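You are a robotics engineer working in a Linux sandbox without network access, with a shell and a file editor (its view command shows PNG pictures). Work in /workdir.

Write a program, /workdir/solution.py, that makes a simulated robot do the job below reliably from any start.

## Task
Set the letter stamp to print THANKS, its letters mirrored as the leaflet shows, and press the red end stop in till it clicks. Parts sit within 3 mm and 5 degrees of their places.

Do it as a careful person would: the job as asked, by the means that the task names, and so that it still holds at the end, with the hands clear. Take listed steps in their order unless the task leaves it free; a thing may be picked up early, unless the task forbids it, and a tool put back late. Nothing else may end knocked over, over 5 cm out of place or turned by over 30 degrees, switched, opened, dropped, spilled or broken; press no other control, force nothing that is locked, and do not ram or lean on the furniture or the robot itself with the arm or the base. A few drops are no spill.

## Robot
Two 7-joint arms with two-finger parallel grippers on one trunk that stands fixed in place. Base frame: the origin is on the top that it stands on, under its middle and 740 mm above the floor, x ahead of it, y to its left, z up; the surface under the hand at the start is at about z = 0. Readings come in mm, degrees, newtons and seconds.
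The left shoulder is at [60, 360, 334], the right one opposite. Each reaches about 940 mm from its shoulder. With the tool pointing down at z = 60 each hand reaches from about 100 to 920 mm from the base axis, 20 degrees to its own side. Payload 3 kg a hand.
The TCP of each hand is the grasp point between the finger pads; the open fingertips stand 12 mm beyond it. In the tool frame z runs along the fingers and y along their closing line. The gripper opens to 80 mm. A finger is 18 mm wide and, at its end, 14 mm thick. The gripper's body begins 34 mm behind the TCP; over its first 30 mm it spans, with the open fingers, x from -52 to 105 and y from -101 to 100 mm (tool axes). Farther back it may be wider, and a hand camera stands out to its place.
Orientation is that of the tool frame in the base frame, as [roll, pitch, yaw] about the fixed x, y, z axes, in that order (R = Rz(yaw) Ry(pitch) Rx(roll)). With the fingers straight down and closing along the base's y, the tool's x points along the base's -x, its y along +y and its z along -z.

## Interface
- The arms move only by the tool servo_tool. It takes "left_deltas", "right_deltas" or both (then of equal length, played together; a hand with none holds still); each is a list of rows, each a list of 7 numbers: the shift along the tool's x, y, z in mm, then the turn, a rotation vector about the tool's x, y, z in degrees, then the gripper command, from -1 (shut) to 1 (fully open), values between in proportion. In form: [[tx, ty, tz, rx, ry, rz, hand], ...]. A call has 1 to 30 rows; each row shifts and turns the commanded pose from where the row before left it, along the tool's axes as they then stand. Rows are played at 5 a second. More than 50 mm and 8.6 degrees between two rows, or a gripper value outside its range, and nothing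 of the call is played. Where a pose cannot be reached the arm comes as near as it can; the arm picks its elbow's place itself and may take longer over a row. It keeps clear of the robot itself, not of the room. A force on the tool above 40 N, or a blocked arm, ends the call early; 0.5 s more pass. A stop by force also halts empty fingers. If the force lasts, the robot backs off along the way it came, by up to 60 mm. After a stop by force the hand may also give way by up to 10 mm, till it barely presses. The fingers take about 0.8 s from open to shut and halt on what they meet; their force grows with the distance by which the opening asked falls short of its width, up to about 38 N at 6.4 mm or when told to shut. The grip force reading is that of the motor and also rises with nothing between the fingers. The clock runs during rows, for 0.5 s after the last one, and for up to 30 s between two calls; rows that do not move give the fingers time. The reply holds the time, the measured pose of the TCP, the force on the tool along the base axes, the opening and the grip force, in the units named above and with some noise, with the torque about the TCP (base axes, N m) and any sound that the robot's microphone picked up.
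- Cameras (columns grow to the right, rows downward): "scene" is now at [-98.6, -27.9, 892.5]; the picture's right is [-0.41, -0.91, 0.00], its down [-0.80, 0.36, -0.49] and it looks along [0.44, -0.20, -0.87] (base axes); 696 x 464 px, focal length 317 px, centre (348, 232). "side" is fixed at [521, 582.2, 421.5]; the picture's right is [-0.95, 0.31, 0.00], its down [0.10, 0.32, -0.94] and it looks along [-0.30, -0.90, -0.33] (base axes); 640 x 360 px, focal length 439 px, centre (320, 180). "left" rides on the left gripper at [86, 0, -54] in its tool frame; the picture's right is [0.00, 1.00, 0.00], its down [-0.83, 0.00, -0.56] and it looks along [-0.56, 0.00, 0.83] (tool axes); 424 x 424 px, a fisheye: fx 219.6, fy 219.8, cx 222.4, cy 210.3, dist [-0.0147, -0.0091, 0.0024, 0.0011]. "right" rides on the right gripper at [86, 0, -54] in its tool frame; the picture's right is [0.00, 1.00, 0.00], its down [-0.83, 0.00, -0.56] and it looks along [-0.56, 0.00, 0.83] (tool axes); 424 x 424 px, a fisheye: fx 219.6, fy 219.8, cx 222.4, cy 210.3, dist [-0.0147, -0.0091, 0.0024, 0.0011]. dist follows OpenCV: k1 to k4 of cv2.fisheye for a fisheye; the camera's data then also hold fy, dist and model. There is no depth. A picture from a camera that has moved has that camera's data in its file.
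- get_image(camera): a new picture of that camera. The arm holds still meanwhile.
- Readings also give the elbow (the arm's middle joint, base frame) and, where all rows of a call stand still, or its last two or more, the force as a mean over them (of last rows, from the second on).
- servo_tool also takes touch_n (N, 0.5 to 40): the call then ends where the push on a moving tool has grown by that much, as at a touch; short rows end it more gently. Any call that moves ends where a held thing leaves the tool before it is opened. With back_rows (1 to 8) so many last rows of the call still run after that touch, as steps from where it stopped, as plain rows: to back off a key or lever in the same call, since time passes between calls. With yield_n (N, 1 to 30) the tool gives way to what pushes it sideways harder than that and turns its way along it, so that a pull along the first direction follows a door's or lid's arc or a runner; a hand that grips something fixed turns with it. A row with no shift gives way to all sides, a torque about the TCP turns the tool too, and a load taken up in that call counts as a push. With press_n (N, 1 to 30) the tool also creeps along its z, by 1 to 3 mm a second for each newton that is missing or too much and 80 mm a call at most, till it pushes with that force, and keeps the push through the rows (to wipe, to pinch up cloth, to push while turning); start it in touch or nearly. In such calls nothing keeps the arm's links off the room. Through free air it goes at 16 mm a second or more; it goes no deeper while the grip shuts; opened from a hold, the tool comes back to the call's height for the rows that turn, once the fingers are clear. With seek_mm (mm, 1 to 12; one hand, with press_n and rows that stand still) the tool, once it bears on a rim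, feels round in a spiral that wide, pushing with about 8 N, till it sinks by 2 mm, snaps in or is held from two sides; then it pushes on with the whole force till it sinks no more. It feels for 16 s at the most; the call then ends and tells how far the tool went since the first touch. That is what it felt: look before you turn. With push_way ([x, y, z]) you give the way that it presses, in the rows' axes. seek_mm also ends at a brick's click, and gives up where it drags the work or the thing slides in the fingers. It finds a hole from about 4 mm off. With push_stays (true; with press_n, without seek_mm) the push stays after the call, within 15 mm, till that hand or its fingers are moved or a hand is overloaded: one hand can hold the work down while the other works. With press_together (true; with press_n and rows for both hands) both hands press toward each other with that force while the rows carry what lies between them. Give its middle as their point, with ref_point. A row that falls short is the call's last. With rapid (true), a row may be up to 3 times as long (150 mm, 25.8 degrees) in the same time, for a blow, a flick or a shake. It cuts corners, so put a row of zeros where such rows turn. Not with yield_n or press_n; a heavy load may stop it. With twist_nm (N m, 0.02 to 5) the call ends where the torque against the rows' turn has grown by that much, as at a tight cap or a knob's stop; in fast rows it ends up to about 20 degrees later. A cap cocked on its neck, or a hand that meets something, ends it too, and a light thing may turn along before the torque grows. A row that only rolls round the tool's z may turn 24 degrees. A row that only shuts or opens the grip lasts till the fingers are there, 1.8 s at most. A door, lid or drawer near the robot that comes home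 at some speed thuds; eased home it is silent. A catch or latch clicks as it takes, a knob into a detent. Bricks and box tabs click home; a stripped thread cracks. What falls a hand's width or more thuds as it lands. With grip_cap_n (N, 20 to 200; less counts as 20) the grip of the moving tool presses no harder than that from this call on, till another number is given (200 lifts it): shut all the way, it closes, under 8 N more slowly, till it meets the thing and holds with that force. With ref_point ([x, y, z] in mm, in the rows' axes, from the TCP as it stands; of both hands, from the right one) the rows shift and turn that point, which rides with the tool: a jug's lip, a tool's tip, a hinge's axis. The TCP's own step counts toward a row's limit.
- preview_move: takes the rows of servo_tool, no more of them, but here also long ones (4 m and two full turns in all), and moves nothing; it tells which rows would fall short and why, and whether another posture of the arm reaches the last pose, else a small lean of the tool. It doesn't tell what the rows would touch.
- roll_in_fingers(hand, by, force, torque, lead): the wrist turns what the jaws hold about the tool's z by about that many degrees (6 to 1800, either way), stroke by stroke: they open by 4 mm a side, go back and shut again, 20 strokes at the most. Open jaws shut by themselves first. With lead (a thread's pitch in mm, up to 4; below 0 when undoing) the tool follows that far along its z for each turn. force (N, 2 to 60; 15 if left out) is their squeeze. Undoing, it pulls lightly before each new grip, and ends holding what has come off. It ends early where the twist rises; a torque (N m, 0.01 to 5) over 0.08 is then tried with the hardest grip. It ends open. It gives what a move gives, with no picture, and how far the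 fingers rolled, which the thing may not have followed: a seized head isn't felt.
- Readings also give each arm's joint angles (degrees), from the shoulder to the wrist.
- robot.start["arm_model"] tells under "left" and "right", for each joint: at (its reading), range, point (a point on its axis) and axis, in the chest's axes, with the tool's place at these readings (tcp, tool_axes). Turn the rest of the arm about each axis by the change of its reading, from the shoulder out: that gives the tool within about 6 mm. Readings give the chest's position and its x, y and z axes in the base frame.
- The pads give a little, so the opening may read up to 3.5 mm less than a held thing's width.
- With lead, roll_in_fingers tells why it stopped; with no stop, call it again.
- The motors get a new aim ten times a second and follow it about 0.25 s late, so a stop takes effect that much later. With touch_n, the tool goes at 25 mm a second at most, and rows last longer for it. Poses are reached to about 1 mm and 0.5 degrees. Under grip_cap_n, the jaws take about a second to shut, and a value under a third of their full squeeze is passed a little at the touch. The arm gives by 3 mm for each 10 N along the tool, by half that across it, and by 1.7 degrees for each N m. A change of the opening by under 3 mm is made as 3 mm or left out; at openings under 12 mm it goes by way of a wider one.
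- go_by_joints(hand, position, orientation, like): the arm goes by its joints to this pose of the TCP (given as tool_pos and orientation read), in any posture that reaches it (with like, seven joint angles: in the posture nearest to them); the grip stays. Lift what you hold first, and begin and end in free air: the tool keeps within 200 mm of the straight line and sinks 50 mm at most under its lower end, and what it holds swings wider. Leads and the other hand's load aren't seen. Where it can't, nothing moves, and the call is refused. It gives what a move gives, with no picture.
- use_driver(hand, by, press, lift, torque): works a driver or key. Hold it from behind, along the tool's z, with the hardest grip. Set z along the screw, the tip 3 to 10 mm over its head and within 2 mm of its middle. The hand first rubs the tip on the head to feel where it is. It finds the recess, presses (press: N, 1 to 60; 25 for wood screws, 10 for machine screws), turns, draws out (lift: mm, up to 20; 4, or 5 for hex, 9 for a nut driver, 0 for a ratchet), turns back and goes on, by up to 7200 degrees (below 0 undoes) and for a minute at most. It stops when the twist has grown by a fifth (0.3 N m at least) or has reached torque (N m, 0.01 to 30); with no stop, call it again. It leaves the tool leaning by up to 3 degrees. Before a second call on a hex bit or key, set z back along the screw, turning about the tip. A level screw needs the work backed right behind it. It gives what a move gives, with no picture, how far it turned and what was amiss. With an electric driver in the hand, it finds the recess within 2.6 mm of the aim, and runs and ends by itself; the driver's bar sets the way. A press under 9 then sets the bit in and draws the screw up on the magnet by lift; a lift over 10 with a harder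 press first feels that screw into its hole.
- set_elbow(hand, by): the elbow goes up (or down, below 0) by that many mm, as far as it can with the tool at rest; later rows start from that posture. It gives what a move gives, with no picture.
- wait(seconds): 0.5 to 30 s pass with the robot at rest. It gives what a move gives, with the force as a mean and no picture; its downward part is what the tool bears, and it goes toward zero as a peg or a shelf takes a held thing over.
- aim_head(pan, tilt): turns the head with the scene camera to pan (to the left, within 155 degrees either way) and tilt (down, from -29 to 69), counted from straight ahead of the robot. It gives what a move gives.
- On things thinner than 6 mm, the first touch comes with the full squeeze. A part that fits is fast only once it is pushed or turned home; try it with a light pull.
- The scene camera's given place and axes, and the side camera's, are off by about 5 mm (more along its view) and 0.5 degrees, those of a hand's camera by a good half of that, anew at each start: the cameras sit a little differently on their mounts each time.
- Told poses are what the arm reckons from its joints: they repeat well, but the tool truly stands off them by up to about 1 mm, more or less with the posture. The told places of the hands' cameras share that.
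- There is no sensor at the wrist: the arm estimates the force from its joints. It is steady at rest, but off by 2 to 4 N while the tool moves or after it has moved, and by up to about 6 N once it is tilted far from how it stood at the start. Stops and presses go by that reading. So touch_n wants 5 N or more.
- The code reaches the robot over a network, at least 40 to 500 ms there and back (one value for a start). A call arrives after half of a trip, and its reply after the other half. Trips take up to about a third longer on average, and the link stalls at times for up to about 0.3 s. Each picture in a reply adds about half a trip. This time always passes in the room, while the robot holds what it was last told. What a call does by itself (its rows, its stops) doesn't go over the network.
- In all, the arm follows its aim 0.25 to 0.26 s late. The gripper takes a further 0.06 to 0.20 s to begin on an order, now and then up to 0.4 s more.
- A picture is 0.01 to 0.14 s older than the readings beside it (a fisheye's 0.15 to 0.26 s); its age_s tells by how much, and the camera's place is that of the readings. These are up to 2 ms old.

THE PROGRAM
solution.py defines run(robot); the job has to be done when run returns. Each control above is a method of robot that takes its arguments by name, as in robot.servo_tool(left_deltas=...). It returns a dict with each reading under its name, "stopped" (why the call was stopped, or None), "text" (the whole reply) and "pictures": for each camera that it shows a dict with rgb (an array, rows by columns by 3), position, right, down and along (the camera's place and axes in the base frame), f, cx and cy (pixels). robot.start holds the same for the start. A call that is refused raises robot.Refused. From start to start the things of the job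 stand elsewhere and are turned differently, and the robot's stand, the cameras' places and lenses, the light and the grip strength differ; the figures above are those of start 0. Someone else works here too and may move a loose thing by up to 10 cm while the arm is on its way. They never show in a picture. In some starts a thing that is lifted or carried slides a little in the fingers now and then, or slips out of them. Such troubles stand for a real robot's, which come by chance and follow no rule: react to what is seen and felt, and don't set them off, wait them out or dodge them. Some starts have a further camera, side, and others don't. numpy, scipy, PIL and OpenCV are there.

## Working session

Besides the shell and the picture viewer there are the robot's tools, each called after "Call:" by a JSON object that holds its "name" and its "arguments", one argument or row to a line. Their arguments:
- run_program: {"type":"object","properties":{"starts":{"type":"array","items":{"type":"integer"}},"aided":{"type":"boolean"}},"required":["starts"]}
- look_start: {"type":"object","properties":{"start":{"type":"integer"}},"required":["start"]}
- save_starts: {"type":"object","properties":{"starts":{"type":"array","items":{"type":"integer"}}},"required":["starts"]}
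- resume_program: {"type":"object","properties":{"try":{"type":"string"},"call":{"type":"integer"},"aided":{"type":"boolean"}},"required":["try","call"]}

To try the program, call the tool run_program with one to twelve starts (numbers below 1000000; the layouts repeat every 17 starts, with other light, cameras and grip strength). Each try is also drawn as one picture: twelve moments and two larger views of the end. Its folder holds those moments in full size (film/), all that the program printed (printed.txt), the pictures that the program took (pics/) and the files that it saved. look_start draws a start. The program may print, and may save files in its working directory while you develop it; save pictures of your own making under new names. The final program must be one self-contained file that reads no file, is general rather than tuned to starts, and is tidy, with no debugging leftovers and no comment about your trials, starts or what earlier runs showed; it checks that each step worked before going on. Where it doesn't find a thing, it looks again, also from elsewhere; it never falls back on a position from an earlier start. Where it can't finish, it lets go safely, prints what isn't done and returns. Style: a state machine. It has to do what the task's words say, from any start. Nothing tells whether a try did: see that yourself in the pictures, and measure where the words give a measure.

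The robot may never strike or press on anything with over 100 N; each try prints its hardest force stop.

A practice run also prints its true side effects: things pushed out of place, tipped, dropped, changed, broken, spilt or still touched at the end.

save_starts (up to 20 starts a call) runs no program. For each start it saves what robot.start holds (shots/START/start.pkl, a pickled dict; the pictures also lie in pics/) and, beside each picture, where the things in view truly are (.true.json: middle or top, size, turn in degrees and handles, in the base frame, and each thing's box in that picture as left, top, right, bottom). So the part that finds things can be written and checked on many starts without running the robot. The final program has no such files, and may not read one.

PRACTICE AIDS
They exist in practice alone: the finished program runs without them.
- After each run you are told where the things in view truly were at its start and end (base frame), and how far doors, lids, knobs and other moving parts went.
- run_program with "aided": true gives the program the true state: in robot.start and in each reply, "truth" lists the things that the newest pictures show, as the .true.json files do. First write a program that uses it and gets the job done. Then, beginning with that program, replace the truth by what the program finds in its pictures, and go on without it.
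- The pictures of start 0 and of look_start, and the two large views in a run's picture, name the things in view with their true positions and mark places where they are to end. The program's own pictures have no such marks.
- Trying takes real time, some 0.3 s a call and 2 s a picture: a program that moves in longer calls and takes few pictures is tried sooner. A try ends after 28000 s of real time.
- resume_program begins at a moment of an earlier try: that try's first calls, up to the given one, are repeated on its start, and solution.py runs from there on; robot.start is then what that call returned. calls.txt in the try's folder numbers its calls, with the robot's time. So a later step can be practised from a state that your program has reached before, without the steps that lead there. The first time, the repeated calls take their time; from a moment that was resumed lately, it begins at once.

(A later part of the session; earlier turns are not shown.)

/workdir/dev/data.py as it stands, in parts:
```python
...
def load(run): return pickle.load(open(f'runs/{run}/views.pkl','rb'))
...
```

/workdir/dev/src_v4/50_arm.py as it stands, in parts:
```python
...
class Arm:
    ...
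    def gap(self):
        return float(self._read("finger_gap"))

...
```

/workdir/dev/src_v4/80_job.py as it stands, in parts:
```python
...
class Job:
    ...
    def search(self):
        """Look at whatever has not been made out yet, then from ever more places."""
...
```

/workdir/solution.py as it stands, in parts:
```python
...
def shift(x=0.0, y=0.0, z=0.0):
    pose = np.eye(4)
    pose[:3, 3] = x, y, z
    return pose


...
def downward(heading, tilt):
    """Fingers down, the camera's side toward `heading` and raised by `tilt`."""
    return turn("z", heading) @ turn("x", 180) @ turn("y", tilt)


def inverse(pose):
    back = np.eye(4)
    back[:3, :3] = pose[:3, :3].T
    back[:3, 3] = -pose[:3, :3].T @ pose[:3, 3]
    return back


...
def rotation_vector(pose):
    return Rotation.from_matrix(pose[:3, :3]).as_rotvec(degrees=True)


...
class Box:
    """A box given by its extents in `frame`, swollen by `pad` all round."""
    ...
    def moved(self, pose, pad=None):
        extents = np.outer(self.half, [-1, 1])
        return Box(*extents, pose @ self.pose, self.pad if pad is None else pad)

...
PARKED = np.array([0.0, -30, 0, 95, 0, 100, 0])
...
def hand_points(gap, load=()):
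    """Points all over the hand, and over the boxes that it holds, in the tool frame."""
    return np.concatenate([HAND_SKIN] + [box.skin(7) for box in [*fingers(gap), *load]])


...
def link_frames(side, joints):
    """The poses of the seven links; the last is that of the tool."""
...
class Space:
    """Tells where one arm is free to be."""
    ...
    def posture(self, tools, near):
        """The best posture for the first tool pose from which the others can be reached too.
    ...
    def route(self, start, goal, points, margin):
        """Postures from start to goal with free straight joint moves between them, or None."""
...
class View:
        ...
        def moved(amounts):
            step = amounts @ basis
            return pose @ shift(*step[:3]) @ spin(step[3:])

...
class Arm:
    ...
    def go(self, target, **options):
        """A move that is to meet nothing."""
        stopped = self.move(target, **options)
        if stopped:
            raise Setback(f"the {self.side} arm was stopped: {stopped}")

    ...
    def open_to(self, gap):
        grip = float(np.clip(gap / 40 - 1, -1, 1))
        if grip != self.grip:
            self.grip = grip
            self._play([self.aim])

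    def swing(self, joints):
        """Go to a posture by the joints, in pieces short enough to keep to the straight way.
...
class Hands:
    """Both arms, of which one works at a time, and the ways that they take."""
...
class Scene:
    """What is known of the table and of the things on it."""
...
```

Call:
{"name": "run_program", "arguments": {
  "starts": [13]
}}

```text
start 13: the program ran to its end; ended at 26 s after 18 calls; force stops 0; side effects: none; picture: runs/014_start13/film.png
truly, at the start (base frame, mm): letter t block middle [440.0, -48.0, 15.0], turned 56.0 degrees; letter h block middle [184.0, -437.0, 15.0], turned 91.0 degrees; letter a block middle [351.0, -539.0, 15.0], turned -140.0 degrees; letter n block middle [246.0, -329.0, 15.0], turned -103.0 degrees; letter k block middle [160.0, -234.0, 15.0], turned -74.0 degrees; letter s block middle [222.0, -210.0, 15.0], turned -50.0 degrees; end stop middle [399.0, -217.0, 8.0], turned 2.0 degrees; stamp leaflet middle [596.0, -148.0, 133.0], turned -83.0 degrees; stamp holder middle [325.0, -272.0, 41.0], turned -90.0 degrees; letter r block middle [265.0, -477.0, 15.0], turned -86.0 degrees; letter e block middle [335.0, -62.0, 15.0], turned -96.0 degrees; gold diamond middle [410.0, 113.0, 13.0], turned -96.0 degrees; beige diamond middle [335.0, 113.0, 8.0], turned -83.0 degrees
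truly, at the end (base frame, mm): letter t block middle [440.0, -48.0, 15.0], turned 56.0 degrees; letter h block middle [184.0, -437.0, 15.0], turned 91.0 degrees; letter a block middle [351.0, -539.0, 15.0], turned -140.0 degrees; letter n block middle [246.0, -329.0, 15.0], turned -103.0 degrees; letter k block middle [160.0, -234.0, 15.0], turned -74.0 degrees; letter s block middle [222.0, -210.0, 15.0], turned -50.0 degrees; end stop middle [399.0, -217.0, 8.0], turned 2.0 degrees; stamp holder middle [325.0, -272.0, 41.0], turned -90.0 degrees; stamp leaflet middle [596.0, -148.0, 133.0], turned -83.0 degrees; letter e block middle [335.0, -62.0, 15.0], turned -96.0 degrees; letter r block middle [265.0, -477.0, 15.0], turned -86.0 degrees
(180, 25) left hand would fall short: row 18, 19, 20, 21, 22, 23, 24, 25, 26, 27, 28, 29, 30 (row 18: the arm would meet the robot's body; short by 6.0 mm and 0.0 degrees; no clear posture reaches the last pose from here) ['stopped', 'left hand would fall short']
(180, 100) left hand would fall short: row 20, 21, 22, 23, 24, 25, 26, 27, 28, 29, 30 (row 20: the arm would meet the robot's body; short by 4.0 mm and 0.0 degrees; no clear posture reaches the last pose from here; it does with the tool turned by [-21.0, 21.0, 0.0] degrees about the base axes) ['stopped', 'left hand would fall short']
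(180, 200) left hand would fall short: row 28, 29, 30 (row 28: the arm would meet the other arm; short by 4.0 mm and 0.0 degrees; no clear posture reaches the last pose from here; it does with the tool turned by [-30.0, 0.0, 0.0] degrees about the base axes) ['stopped', 'left hand would fall short']
(0, 25) left hand would fall short: row 29, 30 (row 29: the arm would meet the robot's body; short by 4.0 mm and 0.0 degrees; no clear posture reaches the last pose from here; it does with the tool turned by [-11.0, 11.0, 0.0] degrees about the base axes) ['stopped', 'left hand would fall short']
```

```bash
cd /workdir && cat > dev/e4_tail.py <<'E'

import pickle
def run(robot):
    scene=Scene(); H=Hands(robot,scene); L,R=H.arms['left'],H.arms['right']
    out=[]
    R.go(shift(z=150)@R.aim); R.swing(PARKED); L.swing(PARKED)
    def place(arm,tools):
        sp=Space(arm.side,[Box((0,900),(-900,900),(0,270)).moved(shift(300)),Box((-900,900),(-2000,-630),(0,2000))],PARKED); p=sp.posture(tools,arm.joints)
        if not p: return False
        r=sp.route(arm.joints,p[0],hand_points(arm.gap),15)
        return r is not None and all(arm.swing(w) for w in r)
    def prev(arm,poses,tag):
        steps=[inverse(a)@b for a,b in zip([arm.aim,*poses],poses)]
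        rows=[[*map(float,[*s[:3,3],*rotation_vector(s)]),0.0] for s in steps]
        try: r=robot.preview_move(**{arm.side+'_deltas':rows}); t=r['text']
        except robot.Refused as e: r={}; t='REFUSED '+str(e)
        out.append((tag,arm.side,poses,t,arm.joints))
    L.open_to(40); R.open_to(40)
    for arm in (L,R):
      for centre,azs in (((60,-360),(-30,0,30,60,90)),((0,0),(-90,-45,0))):
        for az in azs:
          for rel in (180,0,90):
            way=np.array([np.cos(np.radians(az)),np.sin(np.radians(az))])
            if not place(arm,[shift(340,-200,400)@downward(az+rel,0)]): continue
            for z,tilt in ((25,0),(60,0),(90,0),(110,0),(130,0),(180,0),(25,25),(25,-25)):
                poses=[shift(*(centre+r*way),z)@downward(az+rel,tilt) for r in range(290,50,-8)]
                prev(arm,poses,(centre,az,rel,z,tilt))
      place(arm,[link_frames(arm.side,PARKED)[6]]); arm.swing(PARKED)
    pickle.dump(out,open('prev.pkl','wb'))
    print(len(out))
E
cat src/*.py dev/e4_tail.py > solution.py
```

```text
(no output)
```

Call:
{"name": "run_program", "arguments": {
  "starts": [13]
}}

```text
start 13: the program ran to its end; ended at 333 s after 470 calls; force stops 0; side effects: none; picture: runs/015_start13/film.png
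truly, at the start (base frame, mm): letter t block middle [440.0, -48.0, 15.0], turned 56.0 degrees; letter h block middle [184.0, -437.0, 15.0], turned 91.0 degrees; letter a block middle [351.0, -539.0, 15.0], turned -140.0 degrees; letter n block middle [246.0, -329.0, 15.0], turned -103.0 degrees; letter k block middle [160.0, -234.0, 15.0], turned -74.0 degrees; letter s block middle [222.0, -210.0, 15.0], turned -50.0 degrees; end stop middle [399.0, -217.0, 8.0], turned 2.0 degrees; stamp leaflet middle [596.0, -148.0, 133.0], turned -83.0 degrees; stamp holder middle [325.0, -272.0, 41.0], turned -90.0 degrees; letter r block middle [265.0, -477.0, 15.0], turned -86.0 degrees; letter e block middle [335.0, -62.0, 15.0], turned -96.0 degrees; gold diamond middle [410.0, 113.0, 13.0], turned -96.0 degrees; beige diamond middle [335.0, 113.0, 8.0], turned -83.0 degrees
truly, at the end (base frame, mm): letter t block middle [440.0, -48.0, 15.0], turned 56.0 degrees; letter h block middle [184.0, -437.0, 15.0], turned 91.0 degrees; letter a block middle [351.0, -539.0, 15.0], turned -140.0 degrees; letter n block middle [246.0, -329.0, 15.0], turned -103.0 degrees; letter k block middle [160.0, -234.0, 15.0], turned -74.0 degrees; letter s block middle [222.0, -210.0, 15.0], turned -50.0 degrees; end stop middle [399.0, -217.0, 8.0], turned 2.0 degrees
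384
```

```bash
cd /workdir && cp runs/015_start13/prev.pkl dev/prev13.pkl && cat > dev/t31.py <<'E'
exec(open('dev/data.py').read())
import re,collections
P=pickle.load(open('dev/prev13.pkl','rb')); B=[]
tab=collections.OrderedDict()
for tag,side,poses,t,q in P:
    m=re.search(r'\(row (\d+): ([^;]*); short by ([\d.]+) mm and ([\d.]+)',t)
    c,az,rel,z,tilt=tag
    if not m: s='ok' if 'REF' not in t else 'ref'
    else:
        k=int(m[1]); r=290-8*(k-1)+float(m[3]); why=m[2]
        w='B' if 'body' in why else 'O' if 'other' in why else 'S' if 'itself' in why else '?'+why[:12]
        s=f'{r:.0f}{w}' if k>1 else f'x{w}'
        if k>1: B.append((side,c,az,rel,z,tilt,r,why))
    tab.setdefault((side,c,az,rel),[]).append(s)
print('z/tilt: 25 60 90 110 130 180 25/+25 25/-25')
for k,v in tab.items(): print(k,' '.join(v))
pickle.dump(B,open('dev/bound13.pkl','wb'))
print(collections.Counter(b[-1] for b in B))
E
python3 dev/t31.py
```

```text
z/tilt: 25 60 90 110 130 180 25/+25 25/-25
('left', (60, -360), -30, 180) x?the arm is s x?the arm is s x?the arm is s x?the arm is s x?the arm is s x?the arm is s x?the arm is s x?the arm is s
('left', (60, -360), -30, 0) x?the arm is s x?the arm is s x?the arm is s x?the arm is s x?the arm is s x?the arm is s x?the arm is s x?the arm is s
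('left', (60, -360), -30, 90) x?the arm is s x?the arm is s x?the arm is s x?the arm is s x?the arm is s x?the arm is s x?the arm is s x?the arm is s
('left', (60, -360), 0, 180) 211B 211B 205B 178O 178O 170O x?the arm is s 234B
('left', (60, -360), 0, 0) 162O 154B 162O 170O 170O 170O 209B x?the arm is s
('left', (60, -360), 0, 90) 206B 206B 203O 207O 170O 170O x?the arm is s 203B
('left', (60, -360), 30, 180) 214B 214B 207B 178O 178O 177O 175B 233B
('left', (60, -360), 30, 0) 157B 157O 161B 130O 130O 130O 212B 134B
('left', (60, -360), 30, 90) 209B 208B 206B 203B 170O 160O 204B 205B
('left', (60, -360), 60, 180) 214B 214B 209O 202O 202O 198O 175B xB
('left', (60, -360), 60, 0) 157B 161O 167O 170O 171O 172O 212B 134B
('left', (60, -360), 60, 90) 209B 208B 206B 203B 172O 189O 205B 205B
('left', (60, -360), 90, 180) 212B 212B 206B 195O 195O 196O xB 231O
('left', (60, -360), 90, 0) 163O 186O 192O 194O 195O 196O 231O xB
('left', (60, -360), 90, 90) 290B 272B 204B 201B 195O 228O 203B xB
('left', (0, 0), -90, 180) xO xO xO xO xO xO xO xO
('left', (0, 0), -90, 0) xO xO xO xO xO xO xO xO
('left', (0, 0), -90, 90) xO xO xO xO xO xO xO xO
('left', (0, 0), -45, 180) 146B 138B 121B 121B 113B 102B 86B 183B
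('left', (0, 0), -45, 0) 86B 71B 66B 63B ok ok 138B 68B
('left', (0, 0), -45, 90) 136B 138B 121B 113B 114B 99B xO 133B
('left', (0, 0), 0, 180) 141B 122B 116B 111B 107B 96B 85B 183B
('left', (0, 0), 0, 0) 86B 71B 64B ok ok ok 134B 64B
('left', (0, 0), 0, 90) 136B 123B 113B 108B 104B 93B 133B 133B
('right', (60, -360), -30, 180) xB 237?joint 4 at i 254?joint 4 at i 261?joint 4 at i 262?joint 4 at i 251?joint 2, 4 a 169B xB
('right', (60, -360), -30, 0) xB x?joint 4 at i 283?joint 4, 7 a 286?joint 4, 7 a 286?joint 4, 7 a 267B xB 173?joint 4, 7 a
('right', (60, -360), -30, 90) xB xB xB xB xB xB xB 250B
('right', (60, -360), 0, 180) 211B 237?joint 4 at i 255?joint 4 at i 261?joint 4 at i 264?joint 4 at i 267B 173B xB
('right', (60, -360), 0, 0) x?joint 4 at i x?joint 4 at i 281B 280B 279B 267B xB 173?joint 4, 7 a
('right', (60, -360), 0, 90) 202B 236?joint 4 at i 255?joint 4 at i 261?joint 4 at i 264?joint 4 at i 264B 201B 202B
('right', (60, -360), 30, 180) 213B 237?joint 4 at i 255?joint 4 at i 261?joint 4 at i 262?joint 4 at i 251?joint 2, 4 a 175B x?joint 4 at i
('right', (60, -360), 30, 0) 156B x?joint 4 at i 283?joint 4, 7 a 286?joint 4, 7 a 286?joint 4, 7 a 279?joint 4, 7 a xB 173?joint 4, 7 a
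('right', (60, -360), 30, 90) 205B 237?joint 4 at i 255?joint 4 at i 261?joint 4 at i 262?joint 4 at i 251?joint 2, 4 a 204B 205B
('right', (60, -360), 60, 180) 214B 237?joint 4 at i 255?joint 4 at i 261?joint 4 at i 262?joint 4 at i 251?joint 2, 4 a 184B x?joint 2, 4 a
('right', (60, -360), 60, 0) x?joint 7 at i x?joint 2, 7 a x?joint 2, 7 a x?joint 2, 7 a x?joint 2, 7 a x?joint 2, 7 a x?joint 2, 4 a xB
('right', (60, -360), 60, 90) 205B 237?joint 4 at i 255?joint 4 at i 261?joint 4 at i 262?joint 4 at i 251?joint 2, 4 a 205B 205B
('right', (60, -360), 90, 180) xB xB xB xB 262?joint 4 at i 251?joint 2, 4 a xB x?joint 2, 4 a
('right', (60, -360), 90, 0) xB x?joint 7 at i x?joint 2, 7 a x?joint 2, 7 a x?joint 2, 7 a x?joint 2, 7 a x?joint 2, 4 a xB
('right', (60, -360), 90, 90) xB xB xB xB 262?joint 4 at i 251?joint 2, 4 a 203B x?joint 2, 4 a
('right', (0, 0), -90, 180) x?joint 4 at i xB xB xB xB xB xB xB
('right', (0, 0), -90, 0) x?joint 4 at i xB xB xB xB xB x?joint 4 at i xB
('right', (0, 0), -90, 90) x?joint 2, 4 a x?joint 2, 4 a x?joint 2, 4 a x?joint 2, 4 a x?joint 2, 4 a x?joint 2, 4 a x?joint 2, 4 a x?joint 2, 4 a
('right', (0, 0), -45, 180) x?joint 2, 4 a x?joint 2, 4 a x?joint 2, 4 a x?joint 2, 4 a x?joint 2, 4 a x?joint 2, 4 a x?joint 4 at i x?joint 2, 4 a
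('right', (0, 0), -45, 0) x?joint 2, 4 a x?joint 2, 4 a x?joint 2, 4 a x?joint 2, 4 a x?joint 2, 4 a x?joint 2, 4 a x?joint 2, 4 a x?joint 4 at i
('right', (0, 0), -45, 90) xB xB xB xB xB xB xB 134B
('right', (0, 0), 0, 180) 141B 122B 116B 111B 107B 105B 85B 183B
('right', (0, 0), 0, 0) 86B 71B 64B ok ok ok 134B 64B
('right', (0, 0), 0, 90) 153B 158B 170B 170B 171B 172B 134B xB
Counter({"the arm would meet the robot's body": 133, 'the arm would meet the other arm': 45, 'joint 4 at its end (1 is at the shoulder)': 30, 'joint 4, 7 at its end (1 is at the shoulder)': 10, 'joint 2, 4 at its end (1 is at the shoulder)': 7})
```

```bash
cd /workdir && cat > dev/t32.py <<'E'
import glob,re,sys
for f in sorted(glob.glob('runs/01[01]_*/trace.txt')):
    L=open(f).read().splitlines()
    picks=sum(l.startswith('CARRY') for l in L); out=[]
    for i,l in enumerate(L):
        if 'SETBACK' in l and 'slipped' in l:
            j=max(k for k in range(i) if L[k].startswith('GRIP'))
            plan=[x for x in L[:j] if x.startswith('  plan')][-1].split()
            rows=[x for x in L[j:i] if x.startswith('   #')]
            s=[]
            for x in rows:
                m=re.match(r'\s+#\d+ t(\d+) . \[\s*(\S+)\s+(\S+)\s+(\S+)\s*\].*gap([\d.]+)',x)
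                s.append((int(m[1]),float(m[2]),float(m[3]),float(m[4]),float(m[5]),'thud' in x))
            k=next(k for k in range(len(s)) if s[k][4]<8 or s[k][5])
            out.append(f"   {plan[1]} {plan[3] if plan[1]!='end' else plan[4]} step{k} from ({s[k-1][1]:.0f},{s[k-1][2]:.0f},{s[k-1][3]:.0f}) t{s[k-1][0]} to ({s[k][1]:.0f},{s[k][2]:.0f},{s[k][3]:.0f}) t{s[k][0]} {'thud' if s[k][5] else ''}")
    slides=[l.strip()[12:60] for l in L if 'hold change' in l and 'None' not in l and max(map(abs,map(float,re.findall(r'-?\d+\.\d*',l)[:3])))>2.5]
    print(f.split('/')[1],'carries',picks,'slips',len(out),'slides',len(slides)); print('\n'.join(out)) if out else None
E
python3 dev/t32.py
```

```text
010_start200 carries 2 slips 0 slides 0
010_start201 carries 9 slips 0 slides 0
010_start202 carries 11 slips 0 slides 1
010_start203 carries 10 slips 0 slides 1
010_start204 carries 10 slips 0 slides 1
010_start205 carries 14 slips 0 slides 1
010_start206 carries 11 slips 0 slides 0
010_start207 carries 34 slips 0 slides 8
010_start208 carries 11 slips 0 slides 0
010_start209 carries 10 slips 0 slides 3
010_start210 carries 3 slips 0 slides 0
010_start211 carries 9 slips 0 slides 1
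011_start200 carries 4 slips 0 slides 0
011_start207 carries 11 slips 0 slides 0
011_start210 carries 10 slips 0 slides 0
011_start300 carries 11 slips 0 slides 0
011_start301 carries 11 slips 0 slides 0
011_start302 carries 4 slips 0 slides 0
011_start307 carries 40 slips 0 slides 0
011_start314 carries 11 slips 0 slides 0
011_start315 carries 10 slips 0 slides 1
011_start316 carries 32 slips 0 slides 1
```

```bash
cd /workdir && grep -h SETBACK runs/01[01]_*/trace.txt | sed 's/letter [A-Z]/letter X/' | cut -c1-90 | sort | uniq -c | sort -rn | head -20; cat runs/011_start316/printed.txt | cut -c1-150; grep -c "thud" runs/01[01]_*/trace.txt
```

```text
     32   SETBACK the letter X was not found
     17   SETBACK the letter X is not seen between the fingers
     16   SETBACK the end stop does not go into the slot
     16   SETBACK no grip reaches the end stop
     14   SETBACK the right arm has no free way
     10   SETBACK the left arm was stopped: its aim is out of reach
     10   SETBACK no grip reaches the letter X
      9   SETBACK the right arm was stopped: stopped (right hand): the held thing left the tool; t
      8   SETBACK the fingers missed the letter X
      7   SETBACK no hand reaches the end stop
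      5   SETBACK the left arm was stopped: stopped (left hand): the held thing left the tool; the
      3   SETBACK the letter X does not go into the slot
      1   SETBACK the right arm was stopped: stopped in row 5 (right hand): the held thing left th
      1   SETBACK the right arm was stopped: stopped in row 22 (right hand): the held thing left t
      1   SETBACK the letter X sits 4 mm and 0 degrees off
      1   SETBACK the letter X sits 10 mm and 1 degrees off
      1   SETBACK the letter X is not seen in its place
CHECK_ROW: the letter T is not seen in its place
CARRY: the right arm was stopped: stopped (right hand): the held thing left the tool; the commanded pose is now the measured one
CARRY: the right arm was stopped: stopped (right hand): the held thing left the tool; the commanded pose is now the measured one
CARRY: the right arm was stopped: stopped (right hand): the held thing left the tool; the commanded pose is now the measured one
CARRY: the right arm was stopped: stopped (right hand): the held thing left the tool; the commanded pose is now the measured one
The letter T is in the slot.
The letter H is in the slot.
CARRY: the right arm was stopped: stopped (right hand): the held thing left the tool; the commanded pose is now the measured one
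CARRY: the right arm was stopped: stopped (right hand): the held thing left the tool; the commanded pose is now the measured one
CARRY: the right arm was stopped: stopped (right hand): the held thing left the tool; the commanded pose is now the measured one
CARRY: the right arm was stopped: stopped (right hand): the held thing left the tool; the commanded pose is now the measured one
The letter A is in the slot.
The letter N is in the slot.
CARRY: the right arm was stopped: stopped (right hand): the held thing left the tool; the commanded pose is now the measured one
The letter K is in the slot.
The letter S is in the slot.
The end stop is in the slot.
PRESS: no hand reaches the end stop
PRESS: no hand reaches the end stop
PRESS: no hand reaches the end stop
PRESS: no hand reaches the end stop
PRESS: no hand reaches the end stop
PRESS: no hand reaches the end stop
PRESS: no hand reaches the end stop
Not done: the end stop has not clicked.
runs/010_start200/trace.txt:0
runs/010_start201/trace.txt:0
runs/010_start202/trace.txt:0
runs/010_start203/trace.txt:0
runs/010_start204/trace.txt:0
runs/010_start205/trace.txt:0
runs/010_start206/trace.txt:0
runs/010_start207/trace.txt:0
runs/010_start208/trace.txt:0
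runs/010_start209/trace.txt:0
runs/010_start210/trace.txt:1
runs/010_start211/trace.txt:0
runs/011_start200/trace.txt:0
runs/011_start207/trace.txt:0
runs/011_start210/trace.txt:1
runs/011_start300/trace.txt:0
runs/011_start301/trace.txt:0
runs/011_start302/trace.txt:0
runs/011_start307/trace.txt:0
runs/011_start314/trace.txt:2
runs/011_start315/trace.txt:1
runs/011_start316/trace.txt:5
```

```bash
cd /workdir && sed -i "s/'slipped' in l/'left t' in l/; s/k=next(k for k in range(len(s)) if s\[k\]\[4\]<8 or s\[k\]\[5\])/k=len(s)-1/" dev/t32.py && python3 dev/t32.py | grep -v "slips 0"
```

```text
010_start200 carries 2 slips 1 slides 0
   H stage step5 from (217,-412,77) t102 to (395,-464,117) t107 
010_start210 carries 3 slips 1 slides 0
   A stage step4 from (309,-324,125) t94 to (276,-308,295) t96 thud
011_start200 carries 4 slips 1 slides 0
   H stage step3 from (186,-437,24) t90 to (212,-430,63) t91 
011_start210 carries 10 slips 1 slides 0
   end slot step4 from (134,12,117) t309 to (192,-64,138) t312 thud
011_start314 carries 11 slips 2 slides 0
   H stage step5 from (292,-201,199) t97 to (213,-167,162) t99 thud
   A stage step5 from (228,-309,184) t178 to (226,-293,124) t180 thud
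011_start315 carries 10 slips 1 slides 1
   N slot step4 from (441,54,127) t146 to (410,-38,130) t148 thud
011_start316 carries 32 slips 9 slides 1
   T stage step6 from (319,-638,119) t118 to (334,-650,116) t120 thud
   T stage step4 from (307,-707,119) t151 to (328,-625,95) t153 thud
   T slot step4 from (347,-691,90) t325 to (348,-671,81) t327 
   T stage step4 from (332,-638,120) t355 to (344,-689,120) t357 
   A slot step5 from (428,-517,238) t513 to (423,-494,251) t514 thud
   A stage step4 from (404,-653,125) t659 to (404,-652,123) t662 
   A stage step5 from (424,-615,102) t706 to (388,-673,120) t710 
   A stage step4 from (361,-672,117) t775 to (377,-660,122) t778 thud
   K slot step5 from (297,-314,132) t1041 to (319,-374,134) t1042 thud
```

```bash
cd /workdir && grep -E "SETBACK|  plan " runs/011_start316/trace.txt | cut -c1-150 | sed 's/  */ /g'
```

```text
 plan T right slot tilt 36 [ 159.8 -575.6 12. ] -125 up [0. 0. 1.] -> [ 325.8 -536.1 92. ] 36
 SETBACK the letter T is not seen in its place
 plan T right stage tilt 0 [ 325. -523.9 87. ] -90 up [0. 0. 1.] -> [ 185.6 -591.3 14. ] 0
 SETBACK the right arm was stopped: stopped (right hand): the held thing left the tool; the commanded pose is now the measured one
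 plan T right stage tilt 0 [ 306. -707.2 10. ] -81 up [-1. 0. 0.] -> [ 345.3 -691.8 20. ] 0
 SETBACK the right arm was stopped: stopped (right hand): the held thing left the tool; the commanded pose is now the measured one
 plan T right stage tilt 0 [ 299.8 -667.9 13. ] -140 up [0. 1. 0.] -> [ 345.3 -691.8 26. ] 0
 plan T right stage tilt -32 [ 345.2 -691.8 13. ] -147 up [0. 1. 0.] -> [ 347.9 -690.3 19.8] 48
 plan T right stage tilt -32 [ 344.9 -693.1 13. ] -149 up [0. 1. 0.] -> [ 347.9 -690.3 19.8] 48
 plan T right stage tilt 0 [ 345. -693.5 13. ] -150 up [0. 1. 0.] -> [ 345.3 -691.8 26. ] 0
 plan T right stage tilt -32 [ 344.4 -692.1 13. ] 122 up [0. 1. 0.] -> [ 347.9 -690.3 19.8] 48
 plan T right stage tilt 48 [ 344.1 -692.6 13. ] 119 up [0. 1. 0.] -> [ 342.9 -690.4 20.2] -32
 plan T right slot tilt 0 [ 346.7 -692.6 12. ] -117 up [0. 0. 1.] -> [ 324.9 -536.8 89. ] 0
 SETBACK the right arm was stopped: stopped (right hand): the held thing left the tool; the commanded pose is now the measured one
 plan T right stage tilt 10 [ 332.5 -637.8 10. ] 84 up [-1. 0. 0.] -> [ 344.7 -692.1 19.9] 10
 SETBACK the right arm was stopped: stopped (right hand): the held thing left the tool; the commanded pose is now the measured one
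 plan T right stage tilt 0 [ 322.5 -685.7 10. ] 44 up [-1. 0. 0.] -> [ 345.3 -691.8 20. ] 0
 plan T right stage tilt 48 [ 344.2 -692.3 10. ] 28 up [-1. 0. 0.] -> [ 340.4 -688.9 20.2] -32
 plan T right slot tilt 36 [ 344.9 -691. 12. ] 151 up [0. 0. 1.] -> [ 324.9 -536. 92. ] 36
 plan H right slot tilt 12 [ 443.2 -474. 12. ] -36 up [0. 0. 1.] -> [ 325.2 -516.5 90.6] 12
 plan A right slot tilt 0 [ 417.6 -611.6 12. ] 117 up [0. 0. 1.] -> [ 324.9 -490.8 89. ] 0
 SETBACK the right arm was stopped: stopped (right hand): the held thing left the tool; the commanded pose is now the measured one
 plan A right stage tilt 10 [ 448.7 -456. 13. ] -96 up [0. 1. 0.] -> [ 406. -652.3 25.9] 10
 plan A right stage tilt -32 [ 404.1 -651.5 13. ] -121 up [0. 1. 0.] -> [ 367.9 -690.3 19.8] 48
 plan A right stage tilt -32 [ 405.9 -652.7 13. ] 149 up [-1. 0. 0.] -> [ 367.9 -690.3 19.8] 48
 plan A right stage tilt 0 [ 405.7 -652.9 13. ] 150 up [-1. 0. 0.] -> [ 405.4 -652. 26. ] 0
 plan A right stage tilt -32 [ 405.2 -651.8 13. ] 179 up [0. 1. 0.] -> [ 367.9 -690.3 19.8] 48
 plan A right stage tilt -32 [ 405.3 -654.1 13. ] 90 up [-1. 0. 0.] -> [ 367.9 -690.3 19.8] 48
 plan A right stage tilt 0 [ 405.4 -654.5 13. ] 90 up [-1. 0. 0.] -> [ 405.4 -652. 26. ] 0
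 plan A right stage tilt 0 [ 405.2 -651.1 13. ] -177 up [0. 1. 0.] -> [ 405.4 -652. 26. ] 0
 SETBACK the right arm was stopped: stopped (right hand): the held thing left the tool; the commanded pose is now the measured one
 plan A right stage tilt -32 [ 419.6 -669.2 13. ] -171 up [-1. 0. 0.] -> [ 387.9 -673.4 19.8] 48
 plan A right stage tilt 48 [ 419.6 -669.2 13. ] -171 up [-1. 0. 0.] -> [ 387.7 -673.2 20.2] -32
 SETBACK the right arm was stopped: stopped (right hand): the held thing left the tool; the commanded pose is now the measured one
 plan A right stage tilt 0 [ 371.4 -663.1 13. ] 163 up [-1. 0. 0.] -> [ 365.3 -671.8 26. ] 0
 plan A right stage tilt 0 [ 369.8 -662.5 13. ] -107 up [0. 1. 0.] -> [ 365.3 -671.8 26. ] 0
 plan A right stage tilt 48 [ 366. -672.2 13. ] 179 up [-1. 0. 0.] -> [ 367.7 -673.2 20.2] -32
 SETBACK the right arm was stopped: stopped (right hand): the held thing left the tool; the commanded pose is now the measured one
 plan A right stage tilt 53 [ 348.9 -812.2 13. ] 131 up [-1. 0. 0.] -> [ 347.9 -730.2 24.4] 53
 plan A right stage tilt 0 [ 341.2 -737.5 13. ] 121 up [-1. 0. 0.] -> [ 365.3 -671.8 26. ] 0
 plan A right stage tilt 48 [ 368. -671.3 13. ] 180 up [-1. 0. 0.] -> [ 367.7 -673.2 20.2] -32
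 plan A right slot tilt 0 [ 364.4 -671.5 12. ] 148 up [0. 0. 1.] -> [ 324.9 -491.5 89. ] 0
 plan N left slot tilt 24 [ 353.4 -218.5 12. ] -58 up [0. 0. 1.] -> [ 324.7 -462.4 91.6] 24
 plan K left stage tilt -18 [ 438.9 -363.7 12. ] 73 up [0. 0. 1.] -> [ 226.7 -230.2 24.8] -18
 plan K right slot tilt 36 [ 226.7 -232.5 12. ] 1 up [0. 0. 1.] -> [ 326. -441.7 92. ] 36
 SETBACK the right arm was stopped: stopped (right hand): the held thing left the tool; the commanded pose is now the measured one
 plan K left stage tilt -32 [ 280.1 -214.1 13. ] 55 up [0. 1. 0.] -> [ 229.3 -232.9 19.8] 48
 plan K left slot tilt -24 [ 226.4 -231.1 12. ] -120 up [0. 0. 1.] -> [ 324.8 -438.5 91.6] -24
 plan S right stage tilt 10 [ 218.3 -476.9 12. ] 48 up [0. 0. 1.] -> [ 206.4 -551.3 24.9] 10
 plan S right slot tilt 36 [ 205.5 -551.6 12. ] 29 up [0. 0. 1.] -> [ 325.5 -419.8 92. ] 36
 plan end stop left stage tilt -18 [ 212.8 -344.4 8. ] -139 up [-1. 0. 0.] -> [ 227.8 -232. 16.2] -18
 plan end stop left slot tilt -10 [ 226.3 -230. 8. ] 179 up [-1. 0. 0.] -> [ 324.4 -396. 83.7] 80
 SETBACK no hand reaches the end stop
 SETBACK no hand reaches the end stop
 SETBACK no hand reaches the end stop
 SETBACK no hand reaches the end stop
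 SETBACK no hand reaches the end stop
 SETBACK no hand reaches the end stop
 SETBACK no hand reaches the end stop
```

View /workdir/runs/011_start316/film.png

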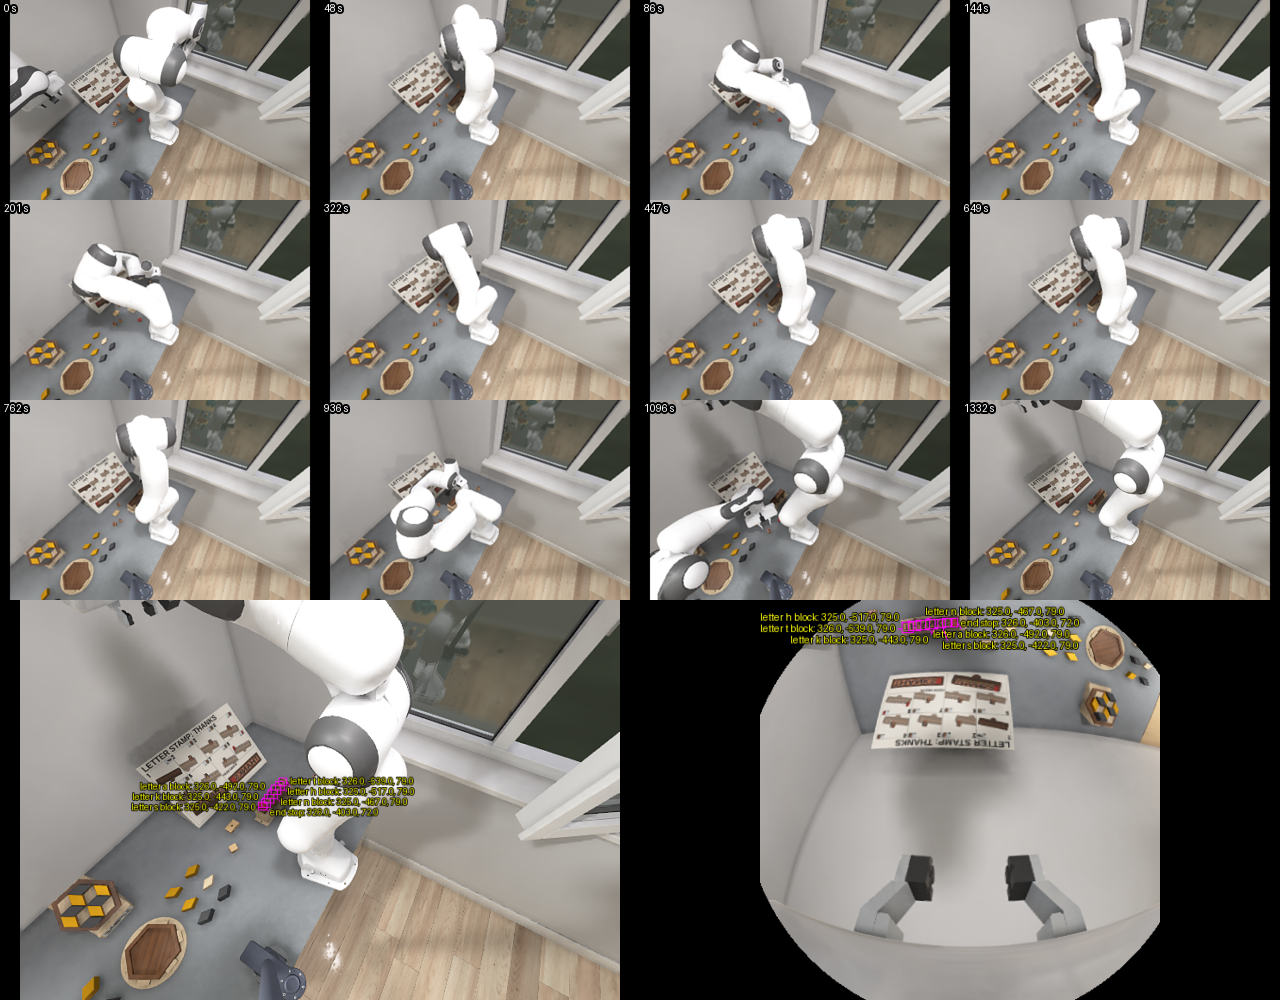

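```bash
cd /workdir && cat runs/012_start307/printed.txt | cut -c1-700 | head -30; cat dev/ed.py
```

```text
start [276.0, -147.9, 97.7] [-178.5, -79.7, -91.2] [2.4, -2.6, 0.1] 25.2 None None t 369.0
seek [276.2, -146.5, 86.2] [178.8, -79.6, -88.9] [2.3, -2.0, 1.0] 25.2 None stopped in row 5 (left hand): it sank and bears again, or is held from two sides; the commanded pose is now the measured one t 373.5
time: 373.5
left_tool_pos: [276.2, -146.5, 86.2]
left_orientation: [178.8, -79.6, -88.9]
left_ft_force: [2.3, -2.0, 1.0]
left_mean force: [1.2, -0.27, 5.6]
left_moment: [0.04, 0.05, -0.26]
left_finger_gap: 25.2
left_grip_force: 45.1
left_joint angles: [9.5, 41.1, 42.8, 136.8, 136.8, 53.6, -12.3]
left_elbow: [300.8, 262.9, 532.0]
right_tool_pos: [425.2, -360.4, 709.2]
right_orientation: [-179.9, 15.1, 180.0]
right_ft_force: [-0.9, 0.5, 1.5]
right_mean force: [-0.87, 0.57, 1.3]
right_moment: [-0.02, 0.07, -0.01]
right_finger_gap: 37.2
right_grip_force: 0.1
right_joint angles: [-0.3, -30.0, 0.2, 
[('letter s block', [276.0, -173.0, 79.0], 0, -90.0), ('end stop', [276.0, -154.0, 72.0], 1, 90.0), ('stamp holder', [276.0, -222.0, 41.0], 0, -90.0)]
[('letter s block', [276.0, -173.0, 79.0], 0, -90.0), ('end stop', [276.0, -154.0, 72.0], 1, 90.0), ('stamp holder', [276.0, -222.0, 41.0], 0, -90.0)]
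[('letter s block', [276.0, -173.0, 79.0], 0, -90.0), ('end stop', [276.0, -154.0, 72.0], 1, 90.0), ('stamp holder', [276.0, -222.0, 41.0], 0, -90.0)]
open [276.2, -146.4, 86.1] [178.7, -79.6, -88.9] [2.2, -2.3, -0.7] 37.2 None None t 375.9
[('letter s block', [276.0, -173.0, 79.0], 0, -90.0), ('end stop', [276.0, -153.0, 72.0], 0, 90.0), ('stamp holder', [276.0, -222.0, 41.0], 0, -90.0)]
def _p(f): return '/workdir/'+(f if '/' in f else 'src/'+f)
def sub(f,a,b,n=1):
    f=_p(f); s=open(f).read(); assert a in s,(f,a); open(f,'w').write(s.replace(a,b,n))
def cut(f,a,b,new):
    """replace from marker a up to (not including) marker b"""
    f=_p(f); s=open(f).read(); i=s.index(a); j=s.index(b,i+1) if b else len(s); open(f,'w').write(s[:i]+new+s[j:])
```

```bash
cd /workdir && python3 - <<'E'
import cv2,numpy as np
ims=[cv2.imread(f'shots/{k}/pics/000_side.png') for k in (0,5,13,10)]
ims=[i for i in ims if i is not None]
print(len(ims))
cv2.imwrite('v/a.png',np.vstack([np.hstack(ims[:2]),np.hstack((ims+ims)[2:4])]))
E
```

```text
4
```

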